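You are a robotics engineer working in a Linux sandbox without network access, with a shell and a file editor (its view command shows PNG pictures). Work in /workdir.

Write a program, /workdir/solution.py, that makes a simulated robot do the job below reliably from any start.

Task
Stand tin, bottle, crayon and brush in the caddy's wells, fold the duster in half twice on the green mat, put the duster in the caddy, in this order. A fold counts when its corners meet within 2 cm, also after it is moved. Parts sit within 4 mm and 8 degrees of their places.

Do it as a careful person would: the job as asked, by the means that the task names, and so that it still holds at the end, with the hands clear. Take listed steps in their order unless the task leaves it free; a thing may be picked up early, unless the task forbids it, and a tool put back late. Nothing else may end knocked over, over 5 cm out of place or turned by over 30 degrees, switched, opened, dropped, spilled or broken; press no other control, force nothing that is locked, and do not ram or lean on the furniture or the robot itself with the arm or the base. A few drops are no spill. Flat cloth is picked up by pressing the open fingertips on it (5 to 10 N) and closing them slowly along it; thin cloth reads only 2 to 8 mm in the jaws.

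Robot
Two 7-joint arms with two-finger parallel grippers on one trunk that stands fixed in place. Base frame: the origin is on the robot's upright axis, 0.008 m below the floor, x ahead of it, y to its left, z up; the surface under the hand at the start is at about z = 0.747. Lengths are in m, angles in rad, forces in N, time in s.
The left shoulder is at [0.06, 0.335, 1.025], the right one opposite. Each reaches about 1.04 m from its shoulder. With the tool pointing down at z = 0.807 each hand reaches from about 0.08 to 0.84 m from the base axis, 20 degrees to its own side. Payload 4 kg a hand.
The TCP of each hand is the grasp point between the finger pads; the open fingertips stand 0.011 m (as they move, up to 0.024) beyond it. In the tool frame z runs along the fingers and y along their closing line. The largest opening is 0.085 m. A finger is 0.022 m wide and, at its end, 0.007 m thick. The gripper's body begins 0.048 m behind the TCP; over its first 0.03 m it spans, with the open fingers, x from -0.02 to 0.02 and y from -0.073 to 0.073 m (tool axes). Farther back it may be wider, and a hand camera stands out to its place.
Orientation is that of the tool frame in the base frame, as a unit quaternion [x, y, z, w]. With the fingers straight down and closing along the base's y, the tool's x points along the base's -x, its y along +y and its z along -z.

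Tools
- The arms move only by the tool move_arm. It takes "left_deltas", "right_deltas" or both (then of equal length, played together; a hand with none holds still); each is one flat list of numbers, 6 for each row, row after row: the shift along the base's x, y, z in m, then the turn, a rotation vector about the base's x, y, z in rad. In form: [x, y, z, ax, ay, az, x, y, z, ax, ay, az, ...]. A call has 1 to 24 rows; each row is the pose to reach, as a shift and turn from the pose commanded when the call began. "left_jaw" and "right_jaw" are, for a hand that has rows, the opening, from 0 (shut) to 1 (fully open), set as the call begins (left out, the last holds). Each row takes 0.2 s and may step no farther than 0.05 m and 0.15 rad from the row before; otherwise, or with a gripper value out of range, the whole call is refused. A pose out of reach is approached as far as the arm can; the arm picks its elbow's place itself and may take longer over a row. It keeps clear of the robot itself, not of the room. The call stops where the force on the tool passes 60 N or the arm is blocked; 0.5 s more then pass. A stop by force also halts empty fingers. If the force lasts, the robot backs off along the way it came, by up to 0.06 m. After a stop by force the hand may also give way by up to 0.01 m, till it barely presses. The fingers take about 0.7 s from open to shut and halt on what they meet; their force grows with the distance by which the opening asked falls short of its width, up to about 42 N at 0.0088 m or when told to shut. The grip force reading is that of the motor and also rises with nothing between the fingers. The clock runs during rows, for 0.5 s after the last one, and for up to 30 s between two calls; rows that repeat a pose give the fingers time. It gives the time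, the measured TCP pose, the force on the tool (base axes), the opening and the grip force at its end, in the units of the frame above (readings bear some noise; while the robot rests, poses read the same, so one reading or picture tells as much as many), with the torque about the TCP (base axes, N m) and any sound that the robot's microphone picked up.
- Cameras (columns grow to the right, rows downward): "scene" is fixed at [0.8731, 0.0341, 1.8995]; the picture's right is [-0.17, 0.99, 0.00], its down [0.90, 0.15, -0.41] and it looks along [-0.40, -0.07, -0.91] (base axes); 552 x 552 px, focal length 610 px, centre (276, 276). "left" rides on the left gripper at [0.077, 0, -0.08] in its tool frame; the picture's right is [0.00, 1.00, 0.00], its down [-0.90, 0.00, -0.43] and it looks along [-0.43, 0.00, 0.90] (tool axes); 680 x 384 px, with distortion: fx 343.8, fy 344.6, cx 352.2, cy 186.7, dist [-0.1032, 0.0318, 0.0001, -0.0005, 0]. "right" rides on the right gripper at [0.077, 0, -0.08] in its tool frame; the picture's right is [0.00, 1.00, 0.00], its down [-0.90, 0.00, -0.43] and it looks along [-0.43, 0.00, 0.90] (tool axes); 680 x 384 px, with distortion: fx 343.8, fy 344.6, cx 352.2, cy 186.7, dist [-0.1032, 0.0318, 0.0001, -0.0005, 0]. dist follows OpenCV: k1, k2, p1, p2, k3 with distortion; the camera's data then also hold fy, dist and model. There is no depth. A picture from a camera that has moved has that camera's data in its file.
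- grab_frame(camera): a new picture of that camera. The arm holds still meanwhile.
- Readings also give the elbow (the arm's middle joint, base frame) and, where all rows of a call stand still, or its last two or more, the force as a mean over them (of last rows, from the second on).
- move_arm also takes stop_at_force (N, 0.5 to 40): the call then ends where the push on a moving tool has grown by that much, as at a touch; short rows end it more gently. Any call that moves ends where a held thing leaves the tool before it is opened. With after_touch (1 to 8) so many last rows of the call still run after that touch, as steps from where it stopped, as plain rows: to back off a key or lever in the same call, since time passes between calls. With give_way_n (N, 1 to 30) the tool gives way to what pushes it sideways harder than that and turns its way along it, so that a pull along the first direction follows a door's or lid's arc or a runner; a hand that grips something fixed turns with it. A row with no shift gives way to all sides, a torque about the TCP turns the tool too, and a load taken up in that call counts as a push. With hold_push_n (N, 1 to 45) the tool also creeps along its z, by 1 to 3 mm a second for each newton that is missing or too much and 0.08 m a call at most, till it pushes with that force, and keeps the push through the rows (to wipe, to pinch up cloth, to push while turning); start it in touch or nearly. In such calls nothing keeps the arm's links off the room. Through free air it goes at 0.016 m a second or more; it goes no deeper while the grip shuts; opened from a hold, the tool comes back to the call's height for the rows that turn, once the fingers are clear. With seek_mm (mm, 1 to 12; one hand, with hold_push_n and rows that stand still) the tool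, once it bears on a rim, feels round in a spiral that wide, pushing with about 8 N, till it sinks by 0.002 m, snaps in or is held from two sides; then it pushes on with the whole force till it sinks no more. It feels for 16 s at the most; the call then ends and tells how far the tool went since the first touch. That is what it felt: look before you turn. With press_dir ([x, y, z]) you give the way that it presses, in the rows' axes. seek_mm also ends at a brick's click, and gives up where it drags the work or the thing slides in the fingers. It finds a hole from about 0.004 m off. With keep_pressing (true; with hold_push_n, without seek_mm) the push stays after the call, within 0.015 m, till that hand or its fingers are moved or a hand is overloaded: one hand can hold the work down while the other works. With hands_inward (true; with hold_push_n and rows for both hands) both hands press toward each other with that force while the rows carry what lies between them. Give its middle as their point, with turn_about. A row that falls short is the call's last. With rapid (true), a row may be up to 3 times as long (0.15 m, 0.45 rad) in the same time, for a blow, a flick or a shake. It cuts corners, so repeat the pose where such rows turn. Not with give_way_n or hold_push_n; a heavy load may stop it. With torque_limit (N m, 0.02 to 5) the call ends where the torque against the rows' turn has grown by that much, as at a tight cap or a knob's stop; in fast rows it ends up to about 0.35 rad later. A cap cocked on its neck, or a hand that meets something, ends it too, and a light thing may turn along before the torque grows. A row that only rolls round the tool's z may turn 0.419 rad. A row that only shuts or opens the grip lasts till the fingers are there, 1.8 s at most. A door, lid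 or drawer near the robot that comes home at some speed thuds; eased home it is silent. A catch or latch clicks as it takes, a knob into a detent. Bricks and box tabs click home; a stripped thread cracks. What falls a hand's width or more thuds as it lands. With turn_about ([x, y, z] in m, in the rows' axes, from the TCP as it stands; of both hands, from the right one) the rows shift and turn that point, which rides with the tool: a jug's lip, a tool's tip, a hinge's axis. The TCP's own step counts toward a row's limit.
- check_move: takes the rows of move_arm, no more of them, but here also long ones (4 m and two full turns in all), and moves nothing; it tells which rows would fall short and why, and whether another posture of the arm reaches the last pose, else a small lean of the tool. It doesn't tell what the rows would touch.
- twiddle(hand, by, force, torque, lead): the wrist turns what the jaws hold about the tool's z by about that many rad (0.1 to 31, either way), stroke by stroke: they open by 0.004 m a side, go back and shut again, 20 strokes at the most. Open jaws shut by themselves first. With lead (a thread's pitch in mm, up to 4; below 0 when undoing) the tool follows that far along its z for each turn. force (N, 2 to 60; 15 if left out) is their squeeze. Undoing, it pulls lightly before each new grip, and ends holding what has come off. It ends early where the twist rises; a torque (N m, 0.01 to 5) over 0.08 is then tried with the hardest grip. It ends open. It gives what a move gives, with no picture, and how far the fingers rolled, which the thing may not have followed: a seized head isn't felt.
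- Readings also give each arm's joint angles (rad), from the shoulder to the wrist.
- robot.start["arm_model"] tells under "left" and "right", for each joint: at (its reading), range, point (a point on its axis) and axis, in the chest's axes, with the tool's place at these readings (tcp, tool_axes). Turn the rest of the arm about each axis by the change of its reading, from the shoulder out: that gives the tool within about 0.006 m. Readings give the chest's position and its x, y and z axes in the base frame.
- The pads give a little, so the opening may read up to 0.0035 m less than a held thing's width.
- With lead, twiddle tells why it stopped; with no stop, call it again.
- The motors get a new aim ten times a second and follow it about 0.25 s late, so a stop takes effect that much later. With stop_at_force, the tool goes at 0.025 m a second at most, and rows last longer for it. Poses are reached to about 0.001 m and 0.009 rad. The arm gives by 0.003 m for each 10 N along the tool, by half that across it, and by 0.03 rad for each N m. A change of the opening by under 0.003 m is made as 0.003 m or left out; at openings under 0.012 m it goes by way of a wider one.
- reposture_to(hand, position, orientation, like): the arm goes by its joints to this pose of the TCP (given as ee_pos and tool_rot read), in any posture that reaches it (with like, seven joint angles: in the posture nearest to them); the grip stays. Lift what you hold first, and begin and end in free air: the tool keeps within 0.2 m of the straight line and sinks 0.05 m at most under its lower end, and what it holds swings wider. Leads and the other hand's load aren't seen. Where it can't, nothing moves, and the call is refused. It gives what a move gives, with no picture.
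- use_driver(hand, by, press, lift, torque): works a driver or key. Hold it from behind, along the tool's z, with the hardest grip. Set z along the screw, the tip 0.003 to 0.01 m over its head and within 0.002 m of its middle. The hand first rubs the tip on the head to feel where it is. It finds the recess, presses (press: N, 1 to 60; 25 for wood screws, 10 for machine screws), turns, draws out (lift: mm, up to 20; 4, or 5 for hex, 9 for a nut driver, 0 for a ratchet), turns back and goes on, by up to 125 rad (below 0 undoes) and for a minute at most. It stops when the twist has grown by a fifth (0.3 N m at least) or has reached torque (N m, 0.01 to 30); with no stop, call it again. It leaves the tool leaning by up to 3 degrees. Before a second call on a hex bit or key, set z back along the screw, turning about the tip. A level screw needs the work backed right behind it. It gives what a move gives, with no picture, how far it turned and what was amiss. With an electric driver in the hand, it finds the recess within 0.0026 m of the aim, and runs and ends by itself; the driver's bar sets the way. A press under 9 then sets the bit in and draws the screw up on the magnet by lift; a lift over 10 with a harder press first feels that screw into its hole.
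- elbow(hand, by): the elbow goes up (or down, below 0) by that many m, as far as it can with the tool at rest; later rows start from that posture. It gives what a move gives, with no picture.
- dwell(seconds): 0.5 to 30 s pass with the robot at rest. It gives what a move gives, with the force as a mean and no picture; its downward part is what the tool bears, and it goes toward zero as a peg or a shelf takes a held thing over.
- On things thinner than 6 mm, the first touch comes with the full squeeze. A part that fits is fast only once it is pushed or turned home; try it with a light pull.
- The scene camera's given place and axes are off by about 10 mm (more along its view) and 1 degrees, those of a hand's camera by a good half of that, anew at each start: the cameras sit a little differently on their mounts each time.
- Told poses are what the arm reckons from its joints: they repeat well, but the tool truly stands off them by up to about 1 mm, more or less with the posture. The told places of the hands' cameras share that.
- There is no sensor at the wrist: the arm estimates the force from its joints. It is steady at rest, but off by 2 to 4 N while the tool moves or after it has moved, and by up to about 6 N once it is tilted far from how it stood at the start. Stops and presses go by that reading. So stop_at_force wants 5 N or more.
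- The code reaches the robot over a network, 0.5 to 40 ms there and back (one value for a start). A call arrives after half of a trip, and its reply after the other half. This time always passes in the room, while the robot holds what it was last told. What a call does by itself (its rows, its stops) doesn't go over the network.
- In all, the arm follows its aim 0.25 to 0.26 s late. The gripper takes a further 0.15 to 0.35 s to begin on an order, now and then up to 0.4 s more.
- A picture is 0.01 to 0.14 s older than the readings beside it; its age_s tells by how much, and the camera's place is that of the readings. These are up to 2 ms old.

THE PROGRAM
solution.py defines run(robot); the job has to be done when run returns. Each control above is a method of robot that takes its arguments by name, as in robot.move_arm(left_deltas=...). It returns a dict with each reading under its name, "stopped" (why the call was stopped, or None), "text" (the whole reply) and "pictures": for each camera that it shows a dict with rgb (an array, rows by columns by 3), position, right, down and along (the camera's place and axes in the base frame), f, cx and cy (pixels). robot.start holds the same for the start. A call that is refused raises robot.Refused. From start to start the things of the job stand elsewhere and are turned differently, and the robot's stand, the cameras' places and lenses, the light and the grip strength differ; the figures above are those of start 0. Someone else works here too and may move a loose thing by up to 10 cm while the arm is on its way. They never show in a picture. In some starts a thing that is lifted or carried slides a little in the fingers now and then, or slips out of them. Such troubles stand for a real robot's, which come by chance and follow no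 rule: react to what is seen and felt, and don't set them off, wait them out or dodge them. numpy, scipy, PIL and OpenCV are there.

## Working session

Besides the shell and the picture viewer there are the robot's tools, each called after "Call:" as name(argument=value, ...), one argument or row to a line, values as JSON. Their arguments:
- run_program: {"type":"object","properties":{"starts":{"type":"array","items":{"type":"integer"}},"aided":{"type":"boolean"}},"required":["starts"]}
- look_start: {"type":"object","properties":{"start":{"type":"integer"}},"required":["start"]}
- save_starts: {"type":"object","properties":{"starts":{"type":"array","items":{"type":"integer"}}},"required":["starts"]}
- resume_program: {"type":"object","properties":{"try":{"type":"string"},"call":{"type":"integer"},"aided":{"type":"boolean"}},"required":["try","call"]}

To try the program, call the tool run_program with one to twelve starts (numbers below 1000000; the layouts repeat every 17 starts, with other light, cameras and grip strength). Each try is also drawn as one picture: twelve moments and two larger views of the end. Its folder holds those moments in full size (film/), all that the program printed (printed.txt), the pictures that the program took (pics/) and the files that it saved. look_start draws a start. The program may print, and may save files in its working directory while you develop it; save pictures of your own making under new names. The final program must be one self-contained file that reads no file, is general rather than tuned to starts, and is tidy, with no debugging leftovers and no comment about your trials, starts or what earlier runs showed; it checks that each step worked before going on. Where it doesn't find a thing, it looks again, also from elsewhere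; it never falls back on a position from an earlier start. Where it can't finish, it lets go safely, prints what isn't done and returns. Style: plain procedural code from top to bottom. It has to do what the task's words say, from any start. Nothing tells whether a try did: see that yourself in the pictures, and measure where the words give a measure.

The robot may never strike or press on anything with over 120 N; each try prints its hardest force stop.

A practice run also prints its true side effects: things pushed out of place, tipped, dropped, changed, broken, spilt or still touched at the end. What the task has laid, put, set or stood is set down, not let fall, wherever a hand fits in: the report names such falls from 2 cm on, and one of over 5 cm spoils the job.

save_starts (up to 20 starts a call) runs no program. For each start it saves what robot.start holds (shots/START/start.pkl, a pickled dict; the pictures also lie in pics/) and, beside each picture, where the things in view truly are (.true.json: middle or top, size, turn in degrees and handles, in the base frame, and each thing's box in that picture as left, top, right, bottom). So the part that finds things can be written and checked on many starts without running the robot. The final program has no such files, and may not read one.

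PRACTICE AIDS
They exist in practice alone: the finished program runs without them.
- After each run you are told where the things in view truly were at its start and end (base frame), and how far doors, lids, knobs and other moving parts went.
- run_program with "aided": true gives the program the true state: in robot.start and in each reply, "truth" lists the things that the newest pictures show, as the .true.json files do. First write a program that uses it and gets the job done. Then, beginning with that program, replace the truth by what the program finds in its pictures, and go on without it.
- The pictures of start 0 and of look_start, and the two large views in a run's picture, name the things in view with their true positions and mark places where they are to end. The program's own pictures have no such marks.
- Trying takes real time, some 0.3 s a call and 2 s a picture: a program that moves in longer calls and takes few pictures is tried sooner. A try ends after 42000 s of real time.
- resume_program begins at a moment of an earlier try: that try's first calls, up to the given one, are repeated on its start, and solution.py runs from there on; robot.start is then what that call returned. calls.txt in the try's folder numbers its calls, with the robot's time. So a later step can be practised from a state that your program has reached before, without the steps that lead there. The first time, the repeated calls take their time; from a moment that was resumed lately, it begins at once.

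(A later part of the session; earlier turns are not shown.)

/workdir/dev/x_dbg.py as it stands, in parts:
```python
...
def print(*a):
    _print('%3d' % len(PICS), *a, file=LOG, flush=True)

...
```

```bash
cd /workdir; python3 dev/s.py 110 | grep start; python3 dev/s.py 10 | grep start; for r in 151 153; do grep -vE "corner \[|duster area" runs/113_start$r/log.txt | sed -n '/CLOTH/,$p' | cut -c1-220 | head -70; done
```

```text
110_start136   22x!x! 22xc 20ch 19c 16ooch 56ch 109 Stopped: the duster would not lie flat
110_start137   23c 33! 23och 47! 18ch 52ch 96 99
110_start138   47 Stopped: the bottle was not found
110_start139   17ch 97 101
110_start140   22oc! 19ch 52ch 95 98
110_start141   22xch 41x~ 32ch 88~ 34!x~ 27ch 94c 99 Stopped: the duster would not lie flat
110_start142   22ch 56ch 97 99
110_start143   23xx 18och 97ch 49c!h 96c! 35x 99 Stopped: the duster would not lie flat
110_start145   24och 91~ 96 99
110_start147   25! 26!xch 98 101 102
110_start148   24c! 26ch 91ch 46ch 74c~ 29ch 107 Stopped: the duster would not lie flat
110_start149   22ch 56c!h 86ch 46ch 95ch 66xch 116 Stopped: the duster would not lie flat
100_start2  
101_start2  
102_start4   101Hx 97
103_start12   84H 71Hx 71K-K-K- 30!x 29x 30F 33K-K-K34 raise RuntimeError("the duster would not lie flat" RuntimeError: the duster would not lie flat
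104_start2  
105_start119 {'press': True}  22K-K37 42H 29K39 65H 90H 89H 89H 94
105_start120 {'press': False}  23K40 54H 29K37 27K- 30! 21K- 29F 38K-K-K- 38K40 47!xK- 23K-K-K- 35K-K- 21K-K- 26H 28K-K-K- 28K-K- 99 Stopped: the duster would not lie flat
105_start121 {'press': True}  23K-K-K37 35K40 43H!!x 70Hx 74H~ 74H##~ 74K40 60Hx 87 90 94H 27K- 28K-K-K34 45H~ 45H 41F!x 24K37 42H!!x 43K-K-K38 91 Stopped: the duster would not lie flat
105_start122 {'press': False}  17K36 64Hx!! 27!xK-K-K- 37xK36 57H 87H!x 89 99 100
105_start123 {'press': False}  22K-K-K- 29Hx 42H~###### 42H~ 41K-K-K- 37K-K-K- 28K-K-K- 26F 25K-K-K- 40K38 56K37 70H!! 93Hx 86H 88Hx 89H 91 98 106 Stopped: the duster would not lie flat
105_start124 {'press': False}  22K38 46H 68Hx 60H 87H~ 87H~ 87H~ 86H~ 87H~ 87H~ 86H~ 87H~ 87H~ 87H~ 86H~ 86H~ 87H~ 86H~ 87H~ 87H~ 87H~ 87H~ 86H~ 87H~ 87H~ 87H~ 86H~ 87H~ 87H~ 86H~ 87H~ 87H~ 87H~ 87H~ 87H~ 87H~ 87H~ 87H~ 87H~ 86H~ 126 Stopped: the duster would not lie flat~
105_start125 {'press': True}  22xxK- 24K-K-K- 33K-K-K- 27K32 56K-K-K- 45H~ 45K-K-K- 29H 37!xK-K-K- 49K36 46H##~ 46K-K-K- 39H 41H!!x 75K-K-K- 101 Stopped: the duster would not lie flat
105_start126 {'press': True}  23K-K38 51H 71H 77Hx 78H 78xK39 44xK- 24K- 29F 29K-K-K34 44H 63H~ 63xK-K-K- 53xK-K-K- 37K-K-K- 85 Stopped: the duster would not lie flat
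105_start127 {'press': True}  25K38 28K- 26K-K37 30K-K-K- 49Hx 59H 93 99 100
105_start131 {'press': False}  24K38 58H!!x 93 99
105_start132 {'press': True}  22K38 64H 92H 97Hx 97
105_start133 {'press': False}  16K38 31H 47Hx!x 42K-K-K- 44K-K-K- 35K-K-K- 27K-K-K- 30F 40H!!x 44K-K-K- 37H 39!xK- 35K- 30K-K- 27F 26K-K-K39 102 Stopped: the duster would not lie flat
106_start131   24~ 32 40
107_start131   24 27x 83
108_start131   24~## 15#### 16~ 26
109_start131   24 38! 96 99
 37 CLOTH [ 0.594  0.102 -0.135]
 39 ROUND 0 194.2 area 0.23 0000 h [38 15 30 28] depth [52 10 31 28] [292 141 283  75] [318 293] True 
 39   !reposture 202.9 left [0.5561, 0.2498, 0.8751] F [-1.4, -1.1, -0.8] w 0.034 gf 0.1 q [0.0, 0.6, -0.3, 1.6, 0.2, 1.0, -1.8] 
 39    pinched 34 {'left': ([0.556, 0.25], 0.0)}
 39    pinched 40 {'left': ([0.556, 0.25], 0.0024)}
 39   !reposture 239.7 right [0.5602, -0.1595, 1.0762] F [-0.6, 0.0, -0.3] w 0.0852 gf 0.1 q [-0.3, 0.8, 0.0, 1.6, -1.4, 1.8, -0.7] 
 40    far [546  99 313] err [-5 55  8] next 74 [0.0024, 0.0852]
 45    in jaws [547  44 308] err [-3 -1  3] next 74 [0.0024, 0.0852]
 46    half [547  44 308] err [-9  6  0] next 71 [0.0024, 0.0296]
 46 ACT c
 47    round None  [0.0396, 0.0016]
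 47       C [ 13  -1 -40] BD [[-253, -22, -12], [-222, 51, 3]]
 48    shut None  [0.0016, 0.0016]
 48       C [ 13   0 -40] BD [[-27, -29, 52], [0, 0, -24]]
 48 ACT h
 50 ROUND 1 317.4 area 0.73 1101 h [-1 19 16 11] depth [ 6 25  7 15] [313 207 316 272] [421 365] True 
 50   !reposture 326.9 left [0.5478, 0.2252, 0.8754] F [-1.5, 0.1, -0.5] w 0.034 gf 0.1 q [0.0, 0.6, -0.3, 1.6, 0.2, 1.0, -1.9] 
 50    pinched 34 {'left': ([0.548, 0.225], 0.002)}
 50   !reposture 350.3 right [0.5605, -0.158, 1.0762] F [-1.3, 0.6, 0.3] w 0.0852 gf 0.2 q [-0.3, 0.8, 0.0, 1.6, -1.4, 1.8, -0.7] 
 51    far [554 100 355] err [ 3 91  5] next 86 [0.002, 0.0852]
 56    in jaws [553  37 339] err [  2  28 -11] next 86 [0.002, 0.0852]
 57    half [553  37 339] err [ -9  14 -12] next 82 [0.002, 0.0288]
 57 ACT c
 58    round None  [0.04, 0.002]
 58       C [  4   0 -54] BD [[-246, 33, 79], [-201, 70, -16]]
 59    shut None  [0.002, 0.002]
 59       C [  2   0 -54] BD [[-22, 10, 143], [22, 68, 53]]
 59 ACT h
 61 ROUND 2 426.8 area 0.57 0100 h [-7  2  8 -2] depth [45 41 18 19] [189 253 265 356] [406 342] False 
 61    pinched 34 {'left': ([0.618, 0.025], 0.002)}
 61   !reposture 463.1 right [0.5601, -0.1581, 1.0758] F [-1.4, 0.1, 1.3] w 0.0852 gf 0.1 q [-0.3, 0.8, 0.0, 1.6, -1.4, 1.8, -0.7] 
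 62    far [551 100 334] err [-2 47 10] next 54 [0.002, 0.0852]
 67    in jaws [551  54 327] err [-1  1  3] next 54 [0.002, 0.0852]
 68    half [551  54 327] err [-1 12  1] next 52 [0.002, 0.0288]
 68 ACT c
 69    round None  [0.0404, 0.0016]
 69       C [  9  -1 -52] BD [[-234, 83, -21], [-225, -34, 10]]
 70    shut None  [0.0016, 0.0016]
 70       C [  9  -1 -52] BD [[-17, 36, 10], [3, -8, -53]]
 70 ACT h
 72 ROUND 3 544.8 area 0.80 1001 h [ 0 14 11 87] depth [ 6 33  1 10] [316 240 321 296] [433 398] True 
 72   !reposture 560.2 left [0.6125, 0.2535, 0.8756] F [0.4, -0.4, 0.4] w 0.0344 gf 0.0 q [0.1, 0.7, -0.1, 1.3, 0.1, 1.1, -1.5] 
 72    pinched 34 {'left': ([0.612, 0.254], 0.002)}
 72   !reposture 583.3 right [0.5602, -0.1585, 1.0764] F [-2.2, -0.2, 1.2] w 0.0852 gf 0.1 q [-0.3, 0.8, 0.0, 1.6, -1.4, 1.8, -0.7] 
 73    far [527 100 337] err [-6 61 14] next 93 [0.002, 0.0852]
 78    in jaws [534  39 326] err [1 0 3] next 93 [0.002, 0.0852]
 79    half [534  39 326] err [ 4 -2  1] next 91 [0.002, 0.0304]
 79 ACT c
 80    round None  [0.04, 0.0024]
 80       C [ 17  -1 -31] BD [[-242, 23, 59], [-227, -18, -63]]
 81    shut None  [0.0024, 0.0024]
 81       C [ 17  -1 -31] BD [[-17, -11, 119], [-13, 0, -13]]
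 81 ACT h
 83 ROUND 4 664.4 area 0.33 0000 h [-1 10  9  2] depth [17 51  1 13] [174 364  61 349] [385 357] False 
 83   !reposture 672.9 left [0.7155, 0.0239, 0.8769] F [-0.1, 0.6, 1.1] w 0.0336 gf 0.0 q [0.6, 1.1, 0.4, 0.7, -0.3, 1.3, -0.1] 
 83    pinched 34 {'left': ([0.719, 0.023], 0.002)}
 83   !short [0.715 0.022 1.425] 686.4 left [0.7112, 0.0242, 0.9464] F [-0.4, -0.8, -0.4] w 0.002 gf 22.4 q [0.5, 1.2, 0.5, 0.0, -0.4, 1.8, -0.2] ['left hand out of reach, approached as far as the arm can: row 7 (row 7: 
 85 ROUND 5 699.7 area 0.26 0011 h [26 21 12  6] depth [69 37 23 43] [283 137 254 101] [290 294] True 
 85   !reposture 708.9 left [0.6318, 0.1361, 0.8751] F [-1.2, 0.3, 0.1] w 0.034 gf 0.0 q [0.3, 0.8, -0.1, 1.1, 0.1, 1.2, -1.4] 
 85    pinched 34 {'left': ([0.631, 0.136], 0.0016)}
 85   !reposture 731.9 right [0.5597, -0.1585, 1.0765] F [-1.2, 0.1, -0.1] w 0.0852 gf 0.0 q [-0.3, 0.8, 0.0, 1.6, -1.4, 1.8, -0.7] 
 86    far [566 100 331] err [-2  5  4] next 90 [0.0016, 0.0852]
 91    in jaws [566  97 330] err [-2  2  4] next 92 [0.0016, 0.0852]
 92    half [566  97 330] err [-8 -4  3] next 89 [0.0016, 0.0304]
 92 ACT c
 93    round None  [0.0404, 0.0016]
 93       C [ 14   0 -21] BD [[-249, 38, -40], [-224, 37, -42]]
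 94    shut None  [0.0016, 0.0016]
 94       C [ 14   0 -21] BD [[-20, 0, -35], [-1, 20, 15]]
 94 ACT h
 36 CLOTH [ 0.531  0.12  -0.022]
 38 ROUND 0 188.3 area 0.22 0110 h [28 19 -2 39] depth [48 45  5 21] [ 93 281  85 272] [291 290] True 
 38   !reposture 198.7 left [0.4476, 0.1616, 0.8671] F [-0.1, -1.4, -0.2] w 0.0336 gf 0.0 q [0.1, 0.5, -0.4, 1.8, 0.3, 0.8, 0.4] 
 38    pinched 34 {'left': ([0.447, 0.161], 0.0)}
 38    pinched 40 {'left': ([0.447, 0.161], 0.0023)}
 38   !reposture 232.8 right [0.5595, -0.1585, 1.0674] F [-0.4, 1.7, 0.7] w 0.0853 gf 0.0 q [-0.3, 0.8, 0.0, 1.6, -1.4, 1.8, -0.7] 
 39    far [518 100 406] err [0 3 5] next 64 [0.0023, 0.0853]
 44    in jaws [521  97 414] err [ 3  0 12] next 64 [0.0023, 0.0853]
 45    half [521  97 414] err [13  2 10] next 61 [0.0023, 0.03]
 45 ACT c
 46    round None  [0.0399, 0.0017]
 46       C [-21   0 -37] BD [[-271, 64, 12], [-241, 18, 39]]
 47    shut None  [0.0017, 0.0017]
 47       C [-21   0 -37] BD [[-46, 65, 52], [-13, 20, 105]]
 47 ACT h
 49 ROUND 1 309.5 area 0.53 0100 h [12  2 12  1] depth [22 12  6 75] [219 238 303 264] [399 315] True 
 49   !reposture 321.9 left [0.5443, 0.1358, 0.8667] F [0.8, -0.3, -3.0] w 0.0344 gf 0.1 q [0.2, 0.7, -0.3, 1.5, 0.2, 1.0, 1.9] 
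 49    pinched 34 {'left': ([0.544, 0.135], 0.0)}
 49    pinched 40 {'left': ([0.544, 0.135], 0.0021)}
 49   !reposture 358.9 right [0.5597, -0.1585, 1.0675] F [-0.8, 2.1, 1.1] w 0.0853 gf 0.0 q [-0.3, 0.8, 0.0, 1.6, -1.4, 1.7, -0.7] 
 50    far [566 100 325] err [ -3 -20  -3] next 41 [0.0021, 0.0853]
 55    in jaws [563 118 332] err [  1 -12   4] next 40 [0.0021, 0.0853]
 56    half [563 118 332] err [  3 -35   3] next 40 [0.0021, 0.03]
 56 ACT o
 57    far [500 100 358] err [-8  7 23] next 44 [0.0021, 0.0853]
 62    in jaws [504  80 361] err [ 18 -31  22] next 41 [0.0021, 0.0853]
 63    half [504  80 361] err [  4 -32  23] next 44 [0.0021, 0.03]
 63 ACT c
 64    round None  [0.0403, 0.0021]
 64       C [38  1 -9] BD [[-243, 18, -63], [14, 0, -30]]
 65    shut None  [0.0017, 0.0021]
 65       C [ 38   2 -10] BD [[-20, 0, -28], [239, 1, 23]]
 65 ACT h
 67 ROUND 2 458.7 area 0.58 1111 h [ 3 21  9  6] depth [ 5 12 32  8] [307 222 312 148] [348 370] True 
 67   !reposture 469.0 left [0.6713, 0.1861, 0.8674] F [-0.2, 1.3, -1.4] w 0.034 gf 0.2 q [0.2, 0.9, -0.1, 1.0, 0.1, 1.2, -0.4] 
 67    pinched 34 {'left': ([0.671, 0.186], 0.0021)}
 67   !reposture 493.0 right [0.5606, -0.1588, 1.068] F [0.4, 0.9, 0.3] w 0.0853 gf 0.0 q [-0.3, 0.8, 0.0, 1.6, -1.4, 1.8, -0.7] 
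 68    far [561 100 391] err [  2  -5 -10] next 51 [0.0021, 0.0853]
 73    in jaws [572  93 394] err [ 13 -12  -7] next 51 [0.0021, 0.0853]
 74    half [572  93 394] err [ 3 -6 -9] next 49 [0.0021, 0.0304]
 74 ACT c
 75    round None  [0.0403, 0.0023]
 75       C [  1   0 -33] BD [[-254, 16, 49], [-113, 17, 11]]
 76    shut None  [0.0017, 0.0021]
 76       C [-13   1 -29] BD [[-51, -23, 54], [46, -18, 49]]
 76 ACT h
 78 ROUND 3 569.2 area 0.51 1100 h [ 7 -2  8  2] depth [14 12 11 57] [250 211 297 237] [385 318] True 
 78   !reposture 578.5 left [0.5933, 0.2561, 0.8672] F [0.7, -0.2, -0.4] w 0.0344 gf 0.1 q [0.1, 0.7, -0.1, 1.4, 0.1, 1.0, -1.3] 
 78    pinched 34 {'left': ([0.593, 0.256], 0.0021)}
 78   !reposture 603.2 right [0.5602, -0.1576, 1.0677] F [-1.1, -0.6, 1.7] w 0.0848 gf 0.0 q [-0.3, 0.8, 0.0, 1.6, -1.4, 1.8, -0.7] 
 79    far [578 100 343] err [-4 36 12] next 50 [0.0021, 0.0848]
 84    in jaws [579  66 336] err [-4  2  5] next 50 [0.0021, 0.0848]
 85    half [579  66 336] err [ -5 -17   5] next 50 [0.0021, 0.03]
 85 ACT c
 86    round None  [0.0403, 0.0017]
 86       C [ 19   0 -19] BD [[-258, -30, -31], [-238, 82, 30]]
 87    shut None  [0.0017, 0.0017]
 87       C [ 19   0 -19] BD [[-23, -4, -72], [-18, 75, 26]]
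 87 ACT h
 89 ROUND 4 684.3 area 0.97 1111 h [ 8 -3  2 42] depth [ 5 12  5 12] [316 314 302 307] [448 427] True 0/5 13/0 1/0 14/0
 91 ROUND 5 703.0 area 1.00 1111 h [ 8 -3  3  2] depth [5 6 6 7] [317 313 313 315] [448 441] True 1/4 3/0 0/0 6/0
 91 FLAT 703.0
 91   !reposture 711.2 left [0.5869, 0.264, 0.867] F [-0.8, 1.5, -0.6] w 0.034 gf 0.1 q [0.1, 0.7, -0.1, 1.5, 0.1, 1.0, -1.6] 
 91   !reposture 713.9 right [0.5449, 0.0231, 0.8675] F [-0.3, -0.5, -0.5] w 0.0344 gf 0.1 q [0.6, 0.8, -0.1, 1.2, 0.1, 1.2, 0.7] 
 91    pinched 34 {'left': ([0.587, 0.264], 0.0017), 'right': ([0.545, 0.023], 0.0017)}
 92 FOLD1 [0.161 0.328] area 0.502 gaps [6, 4, 309, 311, 315, 305] z [0. 0. 0. 0.]
 94    crease [[-317, 7, 0], [-310, 10, 0], [-2, 4, 0], [-5, 6, 0]] [0.0853, 0.0275]
 97    traced [18 18] [[-313, 9, 14], [-310, 8, 12], [-5, 4, 0], [-8, 6, 0]] [0.0853, 0.0021]
 98    closed [[-314, 6, 19], [-310, 7, 16], [-8, 4, 0], [-12, 5, 0]] [0.0021, 0.0021]
100    aim [0.67882238 0.06483436 0.73266365] [[-42, -6, 53], [-44, -5, 47], [-10, 4, 0], [-13, 6, 0]] [0.0021, 0.0021]
```

```bash
cd /workdir; cat > dev/hh.py <<'E'
import sys,glob,re,cv2,numpy as np
# table of shake-outs; writes montage of (half, round, shut, result) for those selected
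rows=[]
for P in sys.argv[2:]:
  for R in sorted(glob.glob('/workdir/runs/%s*'%P)):
    d={}
    for l in open(R+'/log.txt'):
        if not l[:3].strip().isdigit(): continue
        n=int(l.split()[0])
        if 'ROUND' in l:
            a=float(re.search(r'area (\S+)',l).group(1))
            if 'shut' in d: rows.append((R,d,n,a))
            d={'a0':a,'n0':n}
        elif ' half ' in l: d['half']=n; d['h']=' '.join(l.split('half')[1].split()[:-2])
        elif ' round None' in l: d['round']=n
        elif ' shut None' in l: d['shut']=n; d['w']=l.split('None')[1].strip()
        elif ' C [' in l: d['C2' if 'shut' in d else 'C1']=l[4:].strip()
sel=[]
for R,d,n,a in rows:
    print(R[14:],d['shut'],d['a0'],'->',a,'|',d.get('h'),'|',d.get('C1'),'|',d.get('C2','').split('BD')[-1],d['w'])
    if eval(sys.argv[1]): sel+=[cv2.imread('%s/d%03d.png'%(R,k)) for k in (d['half'],d['round'],d['shut'],n)]
if sel:
    sel+=[np.zeros_like(sel[0])]*(-len(sel)%8)
    cv2.imwrite('/workdir/dev/t.png',cv2.resize(np.vstack([np.hstack(sel[i:i+8]) for i in range(0,len(sel),8)]),None,fx=.68,fy=.68,interpolation=cv2.INTER_AREA))
E
python3 dev/hh.py 'a<.85' 113
```

```text
113_start138 62 0.18 -> 0.59 | [582 74 411] err [ -9 -55 1] next 38 | C [21 -6 12] BD [[-249, -21, -34], [-151, -10, -19]] |  [[-31, -9, 24], [74, 43, 29]] [0.002, 0.0024]
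113_start138 73 0.59 -> 0.98 | [511 143 322] err [ 5 -7 0] next 56 | C [ -2   0 -39] BD [[-259, 27, 20], [-252, -47, -32]] |  [[-37, 18, 71], [-19, 4, -57]] [0.0015, 0.0015]
113_start150 47 0.16 -> 0.92 | [566 134 362] err [ 10 -45 -4] next 112 | C [11  5 16] BD [[-271, -69, -5], [-220, -1, -44]] |  [[-44, -13, -55], [4, -36, 27]] [0.0015, 0.0019]
113_start150 69 0.95 -> 0.31 | [578 118 341] err [ 3 -19 -1] next 52 | C [ 15  -1 -10] BD [[-230, -28, 54], [-223, -42, -12]] |  [[-3, -18, 113], [3, -48, 50]] [0.0, 0.0015]
113_start151 48 0.23 -> 0.73 | [547 44 308] err [-9 6 0] next 71 | C [ 13  -1 -40] BD [[-253, -22, -12], [-222, 51, 3]] |  [[-27, -29, 52], [0, 0, -24]] [0.0016, 0.0016]
113_start151 59 0.73 -> 0.57 | [553 37 339] err [ -9 14 -12] next 82 | C [  4   0 -54] BD [[-246, 33, 79], [-201, 70, -16]] |  [[-22, 10, 143], [22, 68, 53]] [0.002, 0.002]
113_start151 70 0.57 -> 0.8 | [551 54 327] err [-1 12 1] next 52 | C [  9  -1 -52] BD [[-234, 83, -21], [-225, -34, 10]] |  [[-17, 36, 10], [3, -8, -53]] [0.0016, 0.0016]
113_start151 81 0.8 -> 0.33 | [534 39 326] err [ 4 -2 1] next 91 | C [ 17  -1 -31] BD [[-242, 23, 59], [-227, -18, -63]] |  [[-17, -11, 119], [-13, 0, -13]] [0.0024, 0.0024]
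113_start152 48 0.2 -> 0.28 | [589 127 290] err [ 0 -27 -1] next 100 | C [8 0 0] BD [[-250, 10, 53], [-227, 6, -38]] |  [[-32, -23, 111], [-20, -5, -3]] [0.0, 0.002]
113_start152 59 0.28 -> 0.98 | [552 105 299] err [-5 -3 4] next 90 | C [ 15   1 -29] BD [[-240, -70, -68], [-233, -18, -3]] |  [[-22, -1, -39], [-7, -16, 40]] [0.0017, 0.0017]
113_start153 47 0.22 -> 0.53 | [521 97 414] err [13 2 10] next 61 | C [-21   0 -37] BD [[-271, 64, 12], [-241, 18, 39]] |  [[-46, 65, 52], [-13, 20, 105]] [0.0017, 0.0017]
113_start153 65 0.53 -> 0.58 | [504 80 361] err [ 4 -32 23] next 44 | C [38  1 -9] BD [[-243, 18, -63], [14, 0, -30]] |  [[-20, 0, -28], [239, 1, 23]] [0.0017, 0.0021]
113_start153 76 0.58 -> 0.51 | [572 93 394] err [ 3 -6 -9] next 49 | C [  1   0 -33] BD [[-254, 16, 49], [-113, 17, 11]] |  [[-51, -23, 54], [46, -18, 49]] [0.0017, 0.0021]
113_start153 87 0.51 -> 0.97 | [579 66 336] err [ -5 -17 5] next 50 | C [ 19   0 -19] BD [[-258, -30, -31], [-238, 82, 30]] |  [[-23, -4, -72], [-18, 75, 26]] [0.0017, 0.0017]
113_start154 56 0.24 -> 0.96 | [581 82 307] err [-12 -1 5] next 86 | C [ 14   0 -34] BD [[-245, 55, -21], [-238, -50, -28]] |  [[-18, 0, -38], [-16, -45, 36]] [0.0014, 0.0014]
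113_start157 47 0.21 -> 0.97 | [501 51 305] err [ 15 -13 11] next 110 | C [ 28   0 -18] BD [[-255, 24, -45], [-225, 34, -54]] |  [[-29, 5, -29], [0, 43, 6]] [0.0017, 0.0017]
113_start158 56 0.21 -> 0.37 | [516 99 316] err [12 4 13] next 86 | C [ 27   0 -40] BD [[-156, -25, -46], [-100, 11, 27]] |  [[-8, -33, -18], [-4, 1, -7]] [0.002, 0.0015]
113_start158 69 0.24 -> 0.96 | [624 103 411] err [ 5 -7 8] next 69 | C [ 18   1 -34] BD [[-250, 16, -39], [-230, -47, -43]] |  [[-12, -50, 45], [-9, -2, -62]] [0.0015, 0.0015]
113_start158 80 0.96 -> 0.69 | [578 41 310] err [-12 5 1] next 64 | C [ 15   0 -37] BD [[-243, 0, -35], [-228, -51, -53]] |  [[-19, 18, 17], [-2, 1, -24]] [0.0015, 0.0015]
113_start158 91 0.69 -> 0.29 | [604 101 314] err [-10 -10 2] next 141 | C [ 16   0 -24] BD [[-230, 60, -13], [-214, 43, 16]] |  [[-5, 59, 38], [10, 43, 73]] [0.0, 0.0015]
113_start159 47 0.23 -> 0.66 | [580 98 359] err [ -2 -33 10] next 12 | C [24 -1  3] BD [[-259, 36, -11], [-203, 31, -60]] |  [[-35, 31, 60], [23, 33, -7]] [0.0015, 0.0015]
113_start159 58 0.66 -> 0.3 | [497 105 327] err [ -1 -11 6] next 74 | C [ 22   0 -27] BD [[-255, 7, -39], [-213, 59, -31]] |  [[-29, -14, 20], [6, 60, 27]] [0.0, 0.0015]
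113_start159 71 0.28 -> 0.97 | [550 97 307] err [-5 -3 4] next 90 | C [ 24  -1 -37] BD [[-238, -40, -44], [-218, 33, -42]] |  [[-5, 0, -44], [5, 36, 24]] [0.0015, 0.0015]
113_start160 100 0.23 -> 0.96 | [593 144 380] err [-10 -20 1] next 28 | C [ 12   0 -17] BD [[-256, 78, -5], [-243, 3, -33]] |  [[-27, -2, -78], [-17, -14, 29]] [0.0014, 0.0022]
113_start160 113 0.3 -> 0.48 | [579 174 467] err [ 0 -34 -10] next 35 | C [1 0 2] BD [[-276, -46, -1], [-261, -4, -73]] |  [[-43, -14, -67], [-34, -4, -36]] [0.0022, 0.0014]
113_start165 69 0.25 -> 0.97 | [602 256 303] err [-6 -2 11] next 98 | C [ 21   0 -32] BD [[-244, 45, -60], [-230, -17, -36]] |  [[-20, 0, -32], [-7, -21, 25]] [0.0015, 0.0015]
113_start165 85 0.31 -> 0.52 | [491 220 427] err [-102 -9 -64] next 2 | C [-89 -63  14] BD [[-260, -25, -22], [-86, 41, -52]] |  [[-35, -60, 33], [134, 38, 19]] [0.0021, 0.0029]
113_start165 103 0.52 -> 0.7 | [565 194 340] err [ -8 -17 27] next 80 | C [ 37   0 -22] BD [[-235, -53, -47], [-196, 39, 12]] |  [[-15, -53, 47], [26, 33, 54]] [0.0021, 0.0015]
113_start165 114 0.7 -> 0.79 | [579 216 325] err [-8 -9 0] next 57 | C [ 13   0 -18] BD [[-240, 24, -47], [-216, 47, -54]] |  [[-16, 25, 6], [-6, 0, -33]] [0.0021, 0.0021]
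```

View /workdir/dev/t.png

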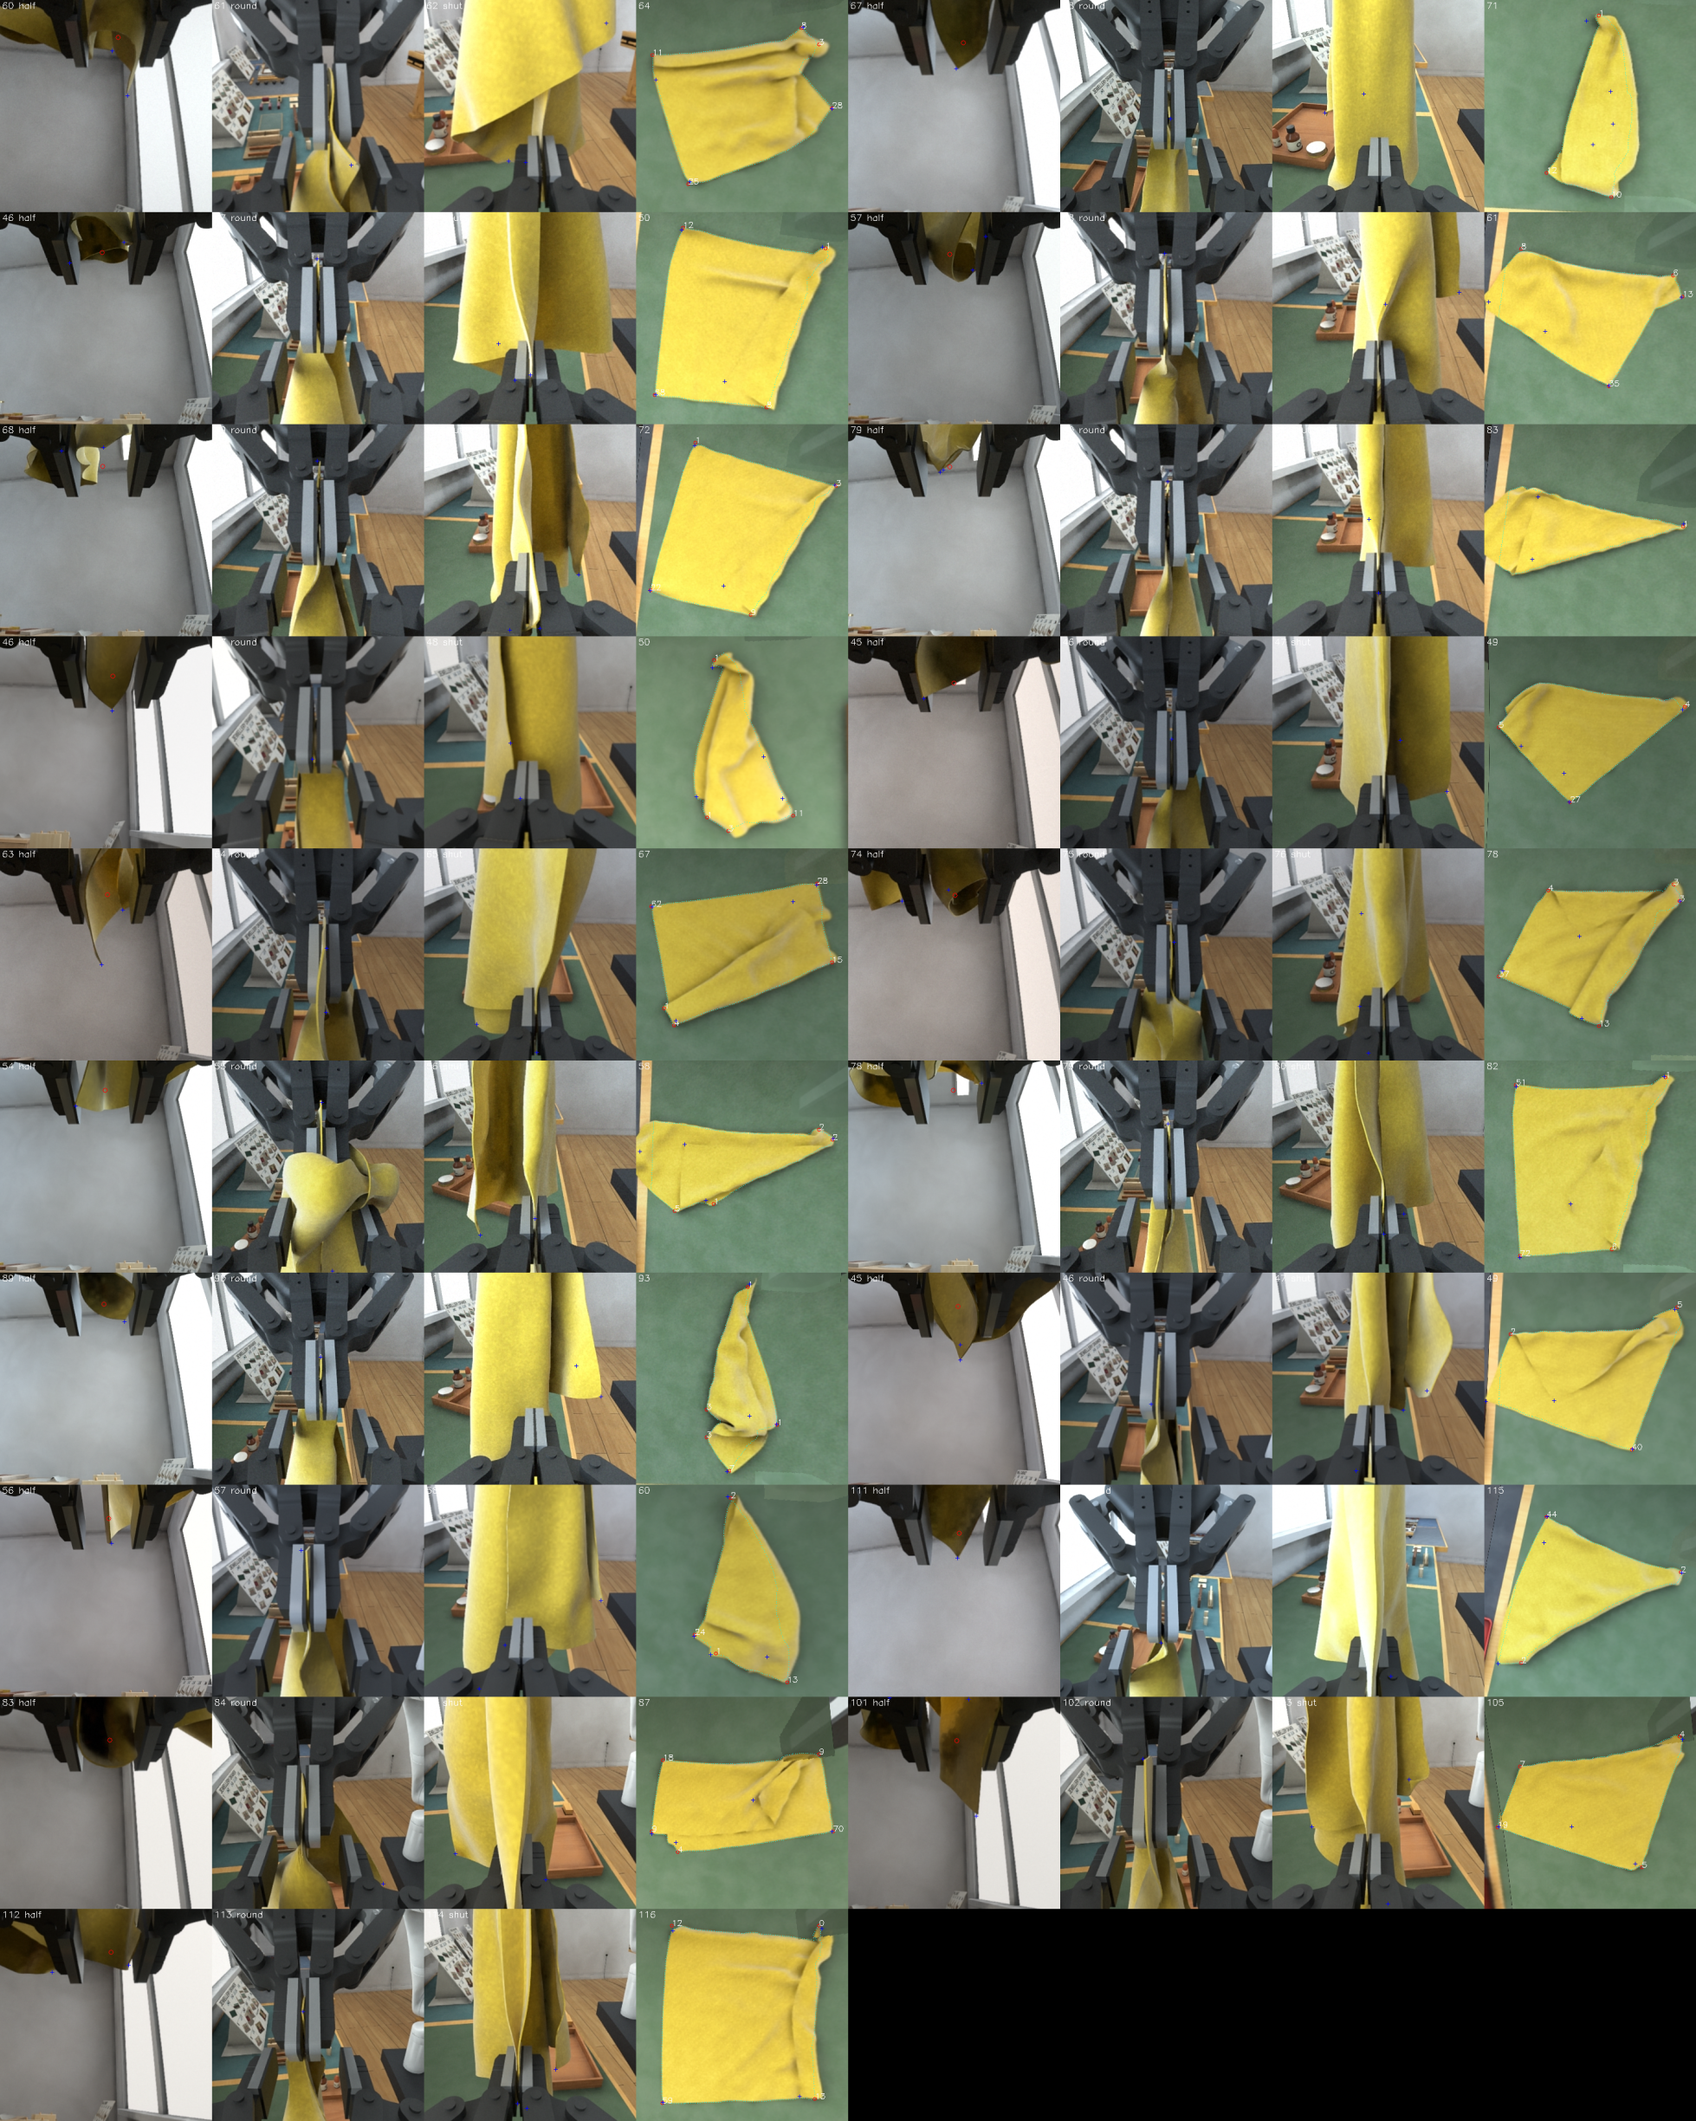

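```bash
cd /workdir; python3 dev/hh.py 'a>=.85' 110 113 | grep -E -- "-> (0\.(9|8[5-9])|1\.)"
```

```text
110_start137 97 0.52 -> 0.96 | [531 129 311] err [-16 -32 1] next 70 | C [15  0  9] BD [[-261, -67, -35], [-250, 55, 16]] |  [[-28, 5, -74], [-12, 54, 31]] [0.0015, 0.002]
110_start139 47 0.17 -> 0.97 | [546 140 332] err [14 -4 2] next 90 | C [ 13   0 -33] BD [[-261, -57, 25], [-250, 52, 36]] |  [[-23, -56, 82], [-13, 0, -25]] [0.0016, 0.0016]
110_start140 77 0.52 -> 0.95 | [507 102 329] err [ -9 -14 6] next 72 | C [ 20   0 -21] BD [[-254, 54, 21], [-246, -48, -19]] |  [[-17, 55, 49], [-10, -4, -72]] [0.0016, 0.0016]
110_start141 69 0.32 -> 0.88 | [545 107 327] err [ 7 -56 7] next 66 | C [ 3 22  9] BD [[-268, -35, -34], [-217, 54, 4]] |  [[-27, -7, -41], [19, 49, 64]] [0.0016, 0.0016]
110_start141 86 0.27 -> 0.94 | [493 118 352] err [15 0 18] next 112 | C [ 16  11 -33] BD [[-240, 18, 127], [-219, -31, -52]] |  [[-9, -25, 156], [23, -20, -60]] [0.0016, 0.0021]
110_start142 62 0.56 -> 0.97 | [570 127 325] err [-5 4 7] next 45 | C [ 17   0 -40] BD [[-265, 29, 71], [-234, -18, 9]] |  [[-26, 31, 102], [3, -4, -72]] [0.0015, 0.0015]
110_start143 58 0.18 -> 0.97 | [583 95 377] err [-12 -9 4] next 84 | C [ 13   0 -34] BD [[-267, 32, 41], [-253, -59, -33]] |  [[-31, 29, 85], [-14, 0, -49]] [0.0016, 0.0016]
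110_start143 84 0.49 -> 0.96 | [505 122 324] err [12 -7 -1] next 54 | C [ 14   1 -41] BD [[-259, 74, 31], [-218, 16, 25]] |  [[-31, 24, 87], [6, 3, -72]] [0.0016, 0.0016]
110_start145 54 0.24 -> 0.91 | [531 24 340] err [10 9 11] next 72 | C [ 16   0 -49] BD [[-254, 14, -21], [-224, -50, -23]] |  [[-18, -21, 37], [15, -2, -74]] [0.0015, 0.0015]
110_start147 51 0.26 -> 0.98 | [581 75 294] err [-12 -11 2] next 114 | C [ 16   0 -22] BD [[-256, 46, 72], [-255, 49, -25]] |  [[-18, 50, 108], [-15, 0, -43]] [0.0016, 0.0016]
110_start148 57 0.26 -> 0.91 | [592 211 302] err [ 3 11 6] next 67 | C [ 14   4 -58] BD [[-263, -59, 7], [-222, 71, 9]] |  [[-26, -62, 25], [20, -5, -76]] [0.0017, 0.0017]
110_start149 60 0.56 -> 0.86 | [510 121 344] err [-14 -52 -6] next 28 | C [ 5 14 -9] BD [[-271, -10, 11], [-220, -66, -15]] |  [[-36, -5, -42], [13, -30, 118]] [0.0016, 0.0016]
110_start149 88 0.46 -> 0.95 | [509 127 315] err [ -4 -27 2] next 47 | C [14  0  3] BD [[-263, 36, -13], [-251, -51, 7]] |  [[-24, 6, -75], [-15, -47, 41]] [0.0016, 0.0019]
113_start138 73 0.59 -> 0.98 | [511 143 322] err [ 5 -7 0] next 56 | C [ -2   0 -39] BD [[-259, 27, 20], [-252, -47, -32]] |  [[-37, 18, 71], [-19, 4, -57]] [0.0015, 0.0015]
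113_start150 47 0.16 -> 0.92 | [566 134 362] err [ 10 -45 -4] next 112 | C [11  5 16] BD [[-271, -69, -5], [-220, -1, -44]] |  [[-44, -13, -55], [4, -36, 27]] [0.0015, 0.0019]
113_start152 59 0.28 -> 0.98 | [552 105 299] err [-5 -3 4] next 90 | C [ 15   1 -29] BD [[-240, -70, -68], [-233, -18, -3]] |  [[-22, -1, -39], [-7, -16, 40]] [0.0017, 0.0017]
113_start153 87 0.51 -> 0.97 | [579 66 336] err [ -5 -17 5] next 50 | C [ 19   0 -19] BD [[-258, -30, -31], [-238, 82, 30]] |  [[-23, -4, -72], [-18, 75, 26]] [0.0017, 0.0017]
113_start154 56 0.24 -> 0.96 | [581 82 307] err [-12 -1 5] next 86 | C [ 14   0 -34] BD [[-245, 55, -21], [-238, -50, -28]] |  [[-18, 0, -38], [-16, -45, 36]] [0.0014, 0.0014]
113_start157 47 0.21 -> 0.97 | [501 51 305] err [ 15 -13 11] next 110 | C [ 28   0 -18] BD [[-255, 24, -45], [-225, 34, -54]] |  [[-29, 5, -29], [0, 43, 6]] [0.0017, 0.0017]
113_start158 69 0.24 -> 0.96 | [624 103 411] err [ 5 -7 8] next 69 | C [ 18   1 -34] BD [[-250, 16, -39], [-230, -47, -43]] |  [[-12, -50, 45], [-9, -2, -62]] [0.0015, 0.0015]
113_start159 71 0.28 -> 0.97 | [550 97 307] err [-5 -3 4] next 90 | C [ 24  -1 -37] BD [[-238, -40, -44], [-218, 33, -42]] |  [[-5, 0, -44], [5, 36, 24]] [0.0015, 0.0015]
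113_start160 100 0.23 -> 0.96 | [593 144 380] err [-10 -20 1] next 28 | C [ 12   0 -17] BD [[-256, 78, -5], [-243, 3, -33]] |  [[-27, -2, -78], [-17, -14, 29]] [0.0014, 0.0022]
113_start165 69 0.25 -> 0.97 | [602 256 303] err [-6 -2 11] next 98 | C [ 21   0 -32] BD [[-244, 45, -60], [-230, -17, -36]] |  [[-20, 0, -32], [-7, -21, 25]] [0.0015, 0.0015]
```

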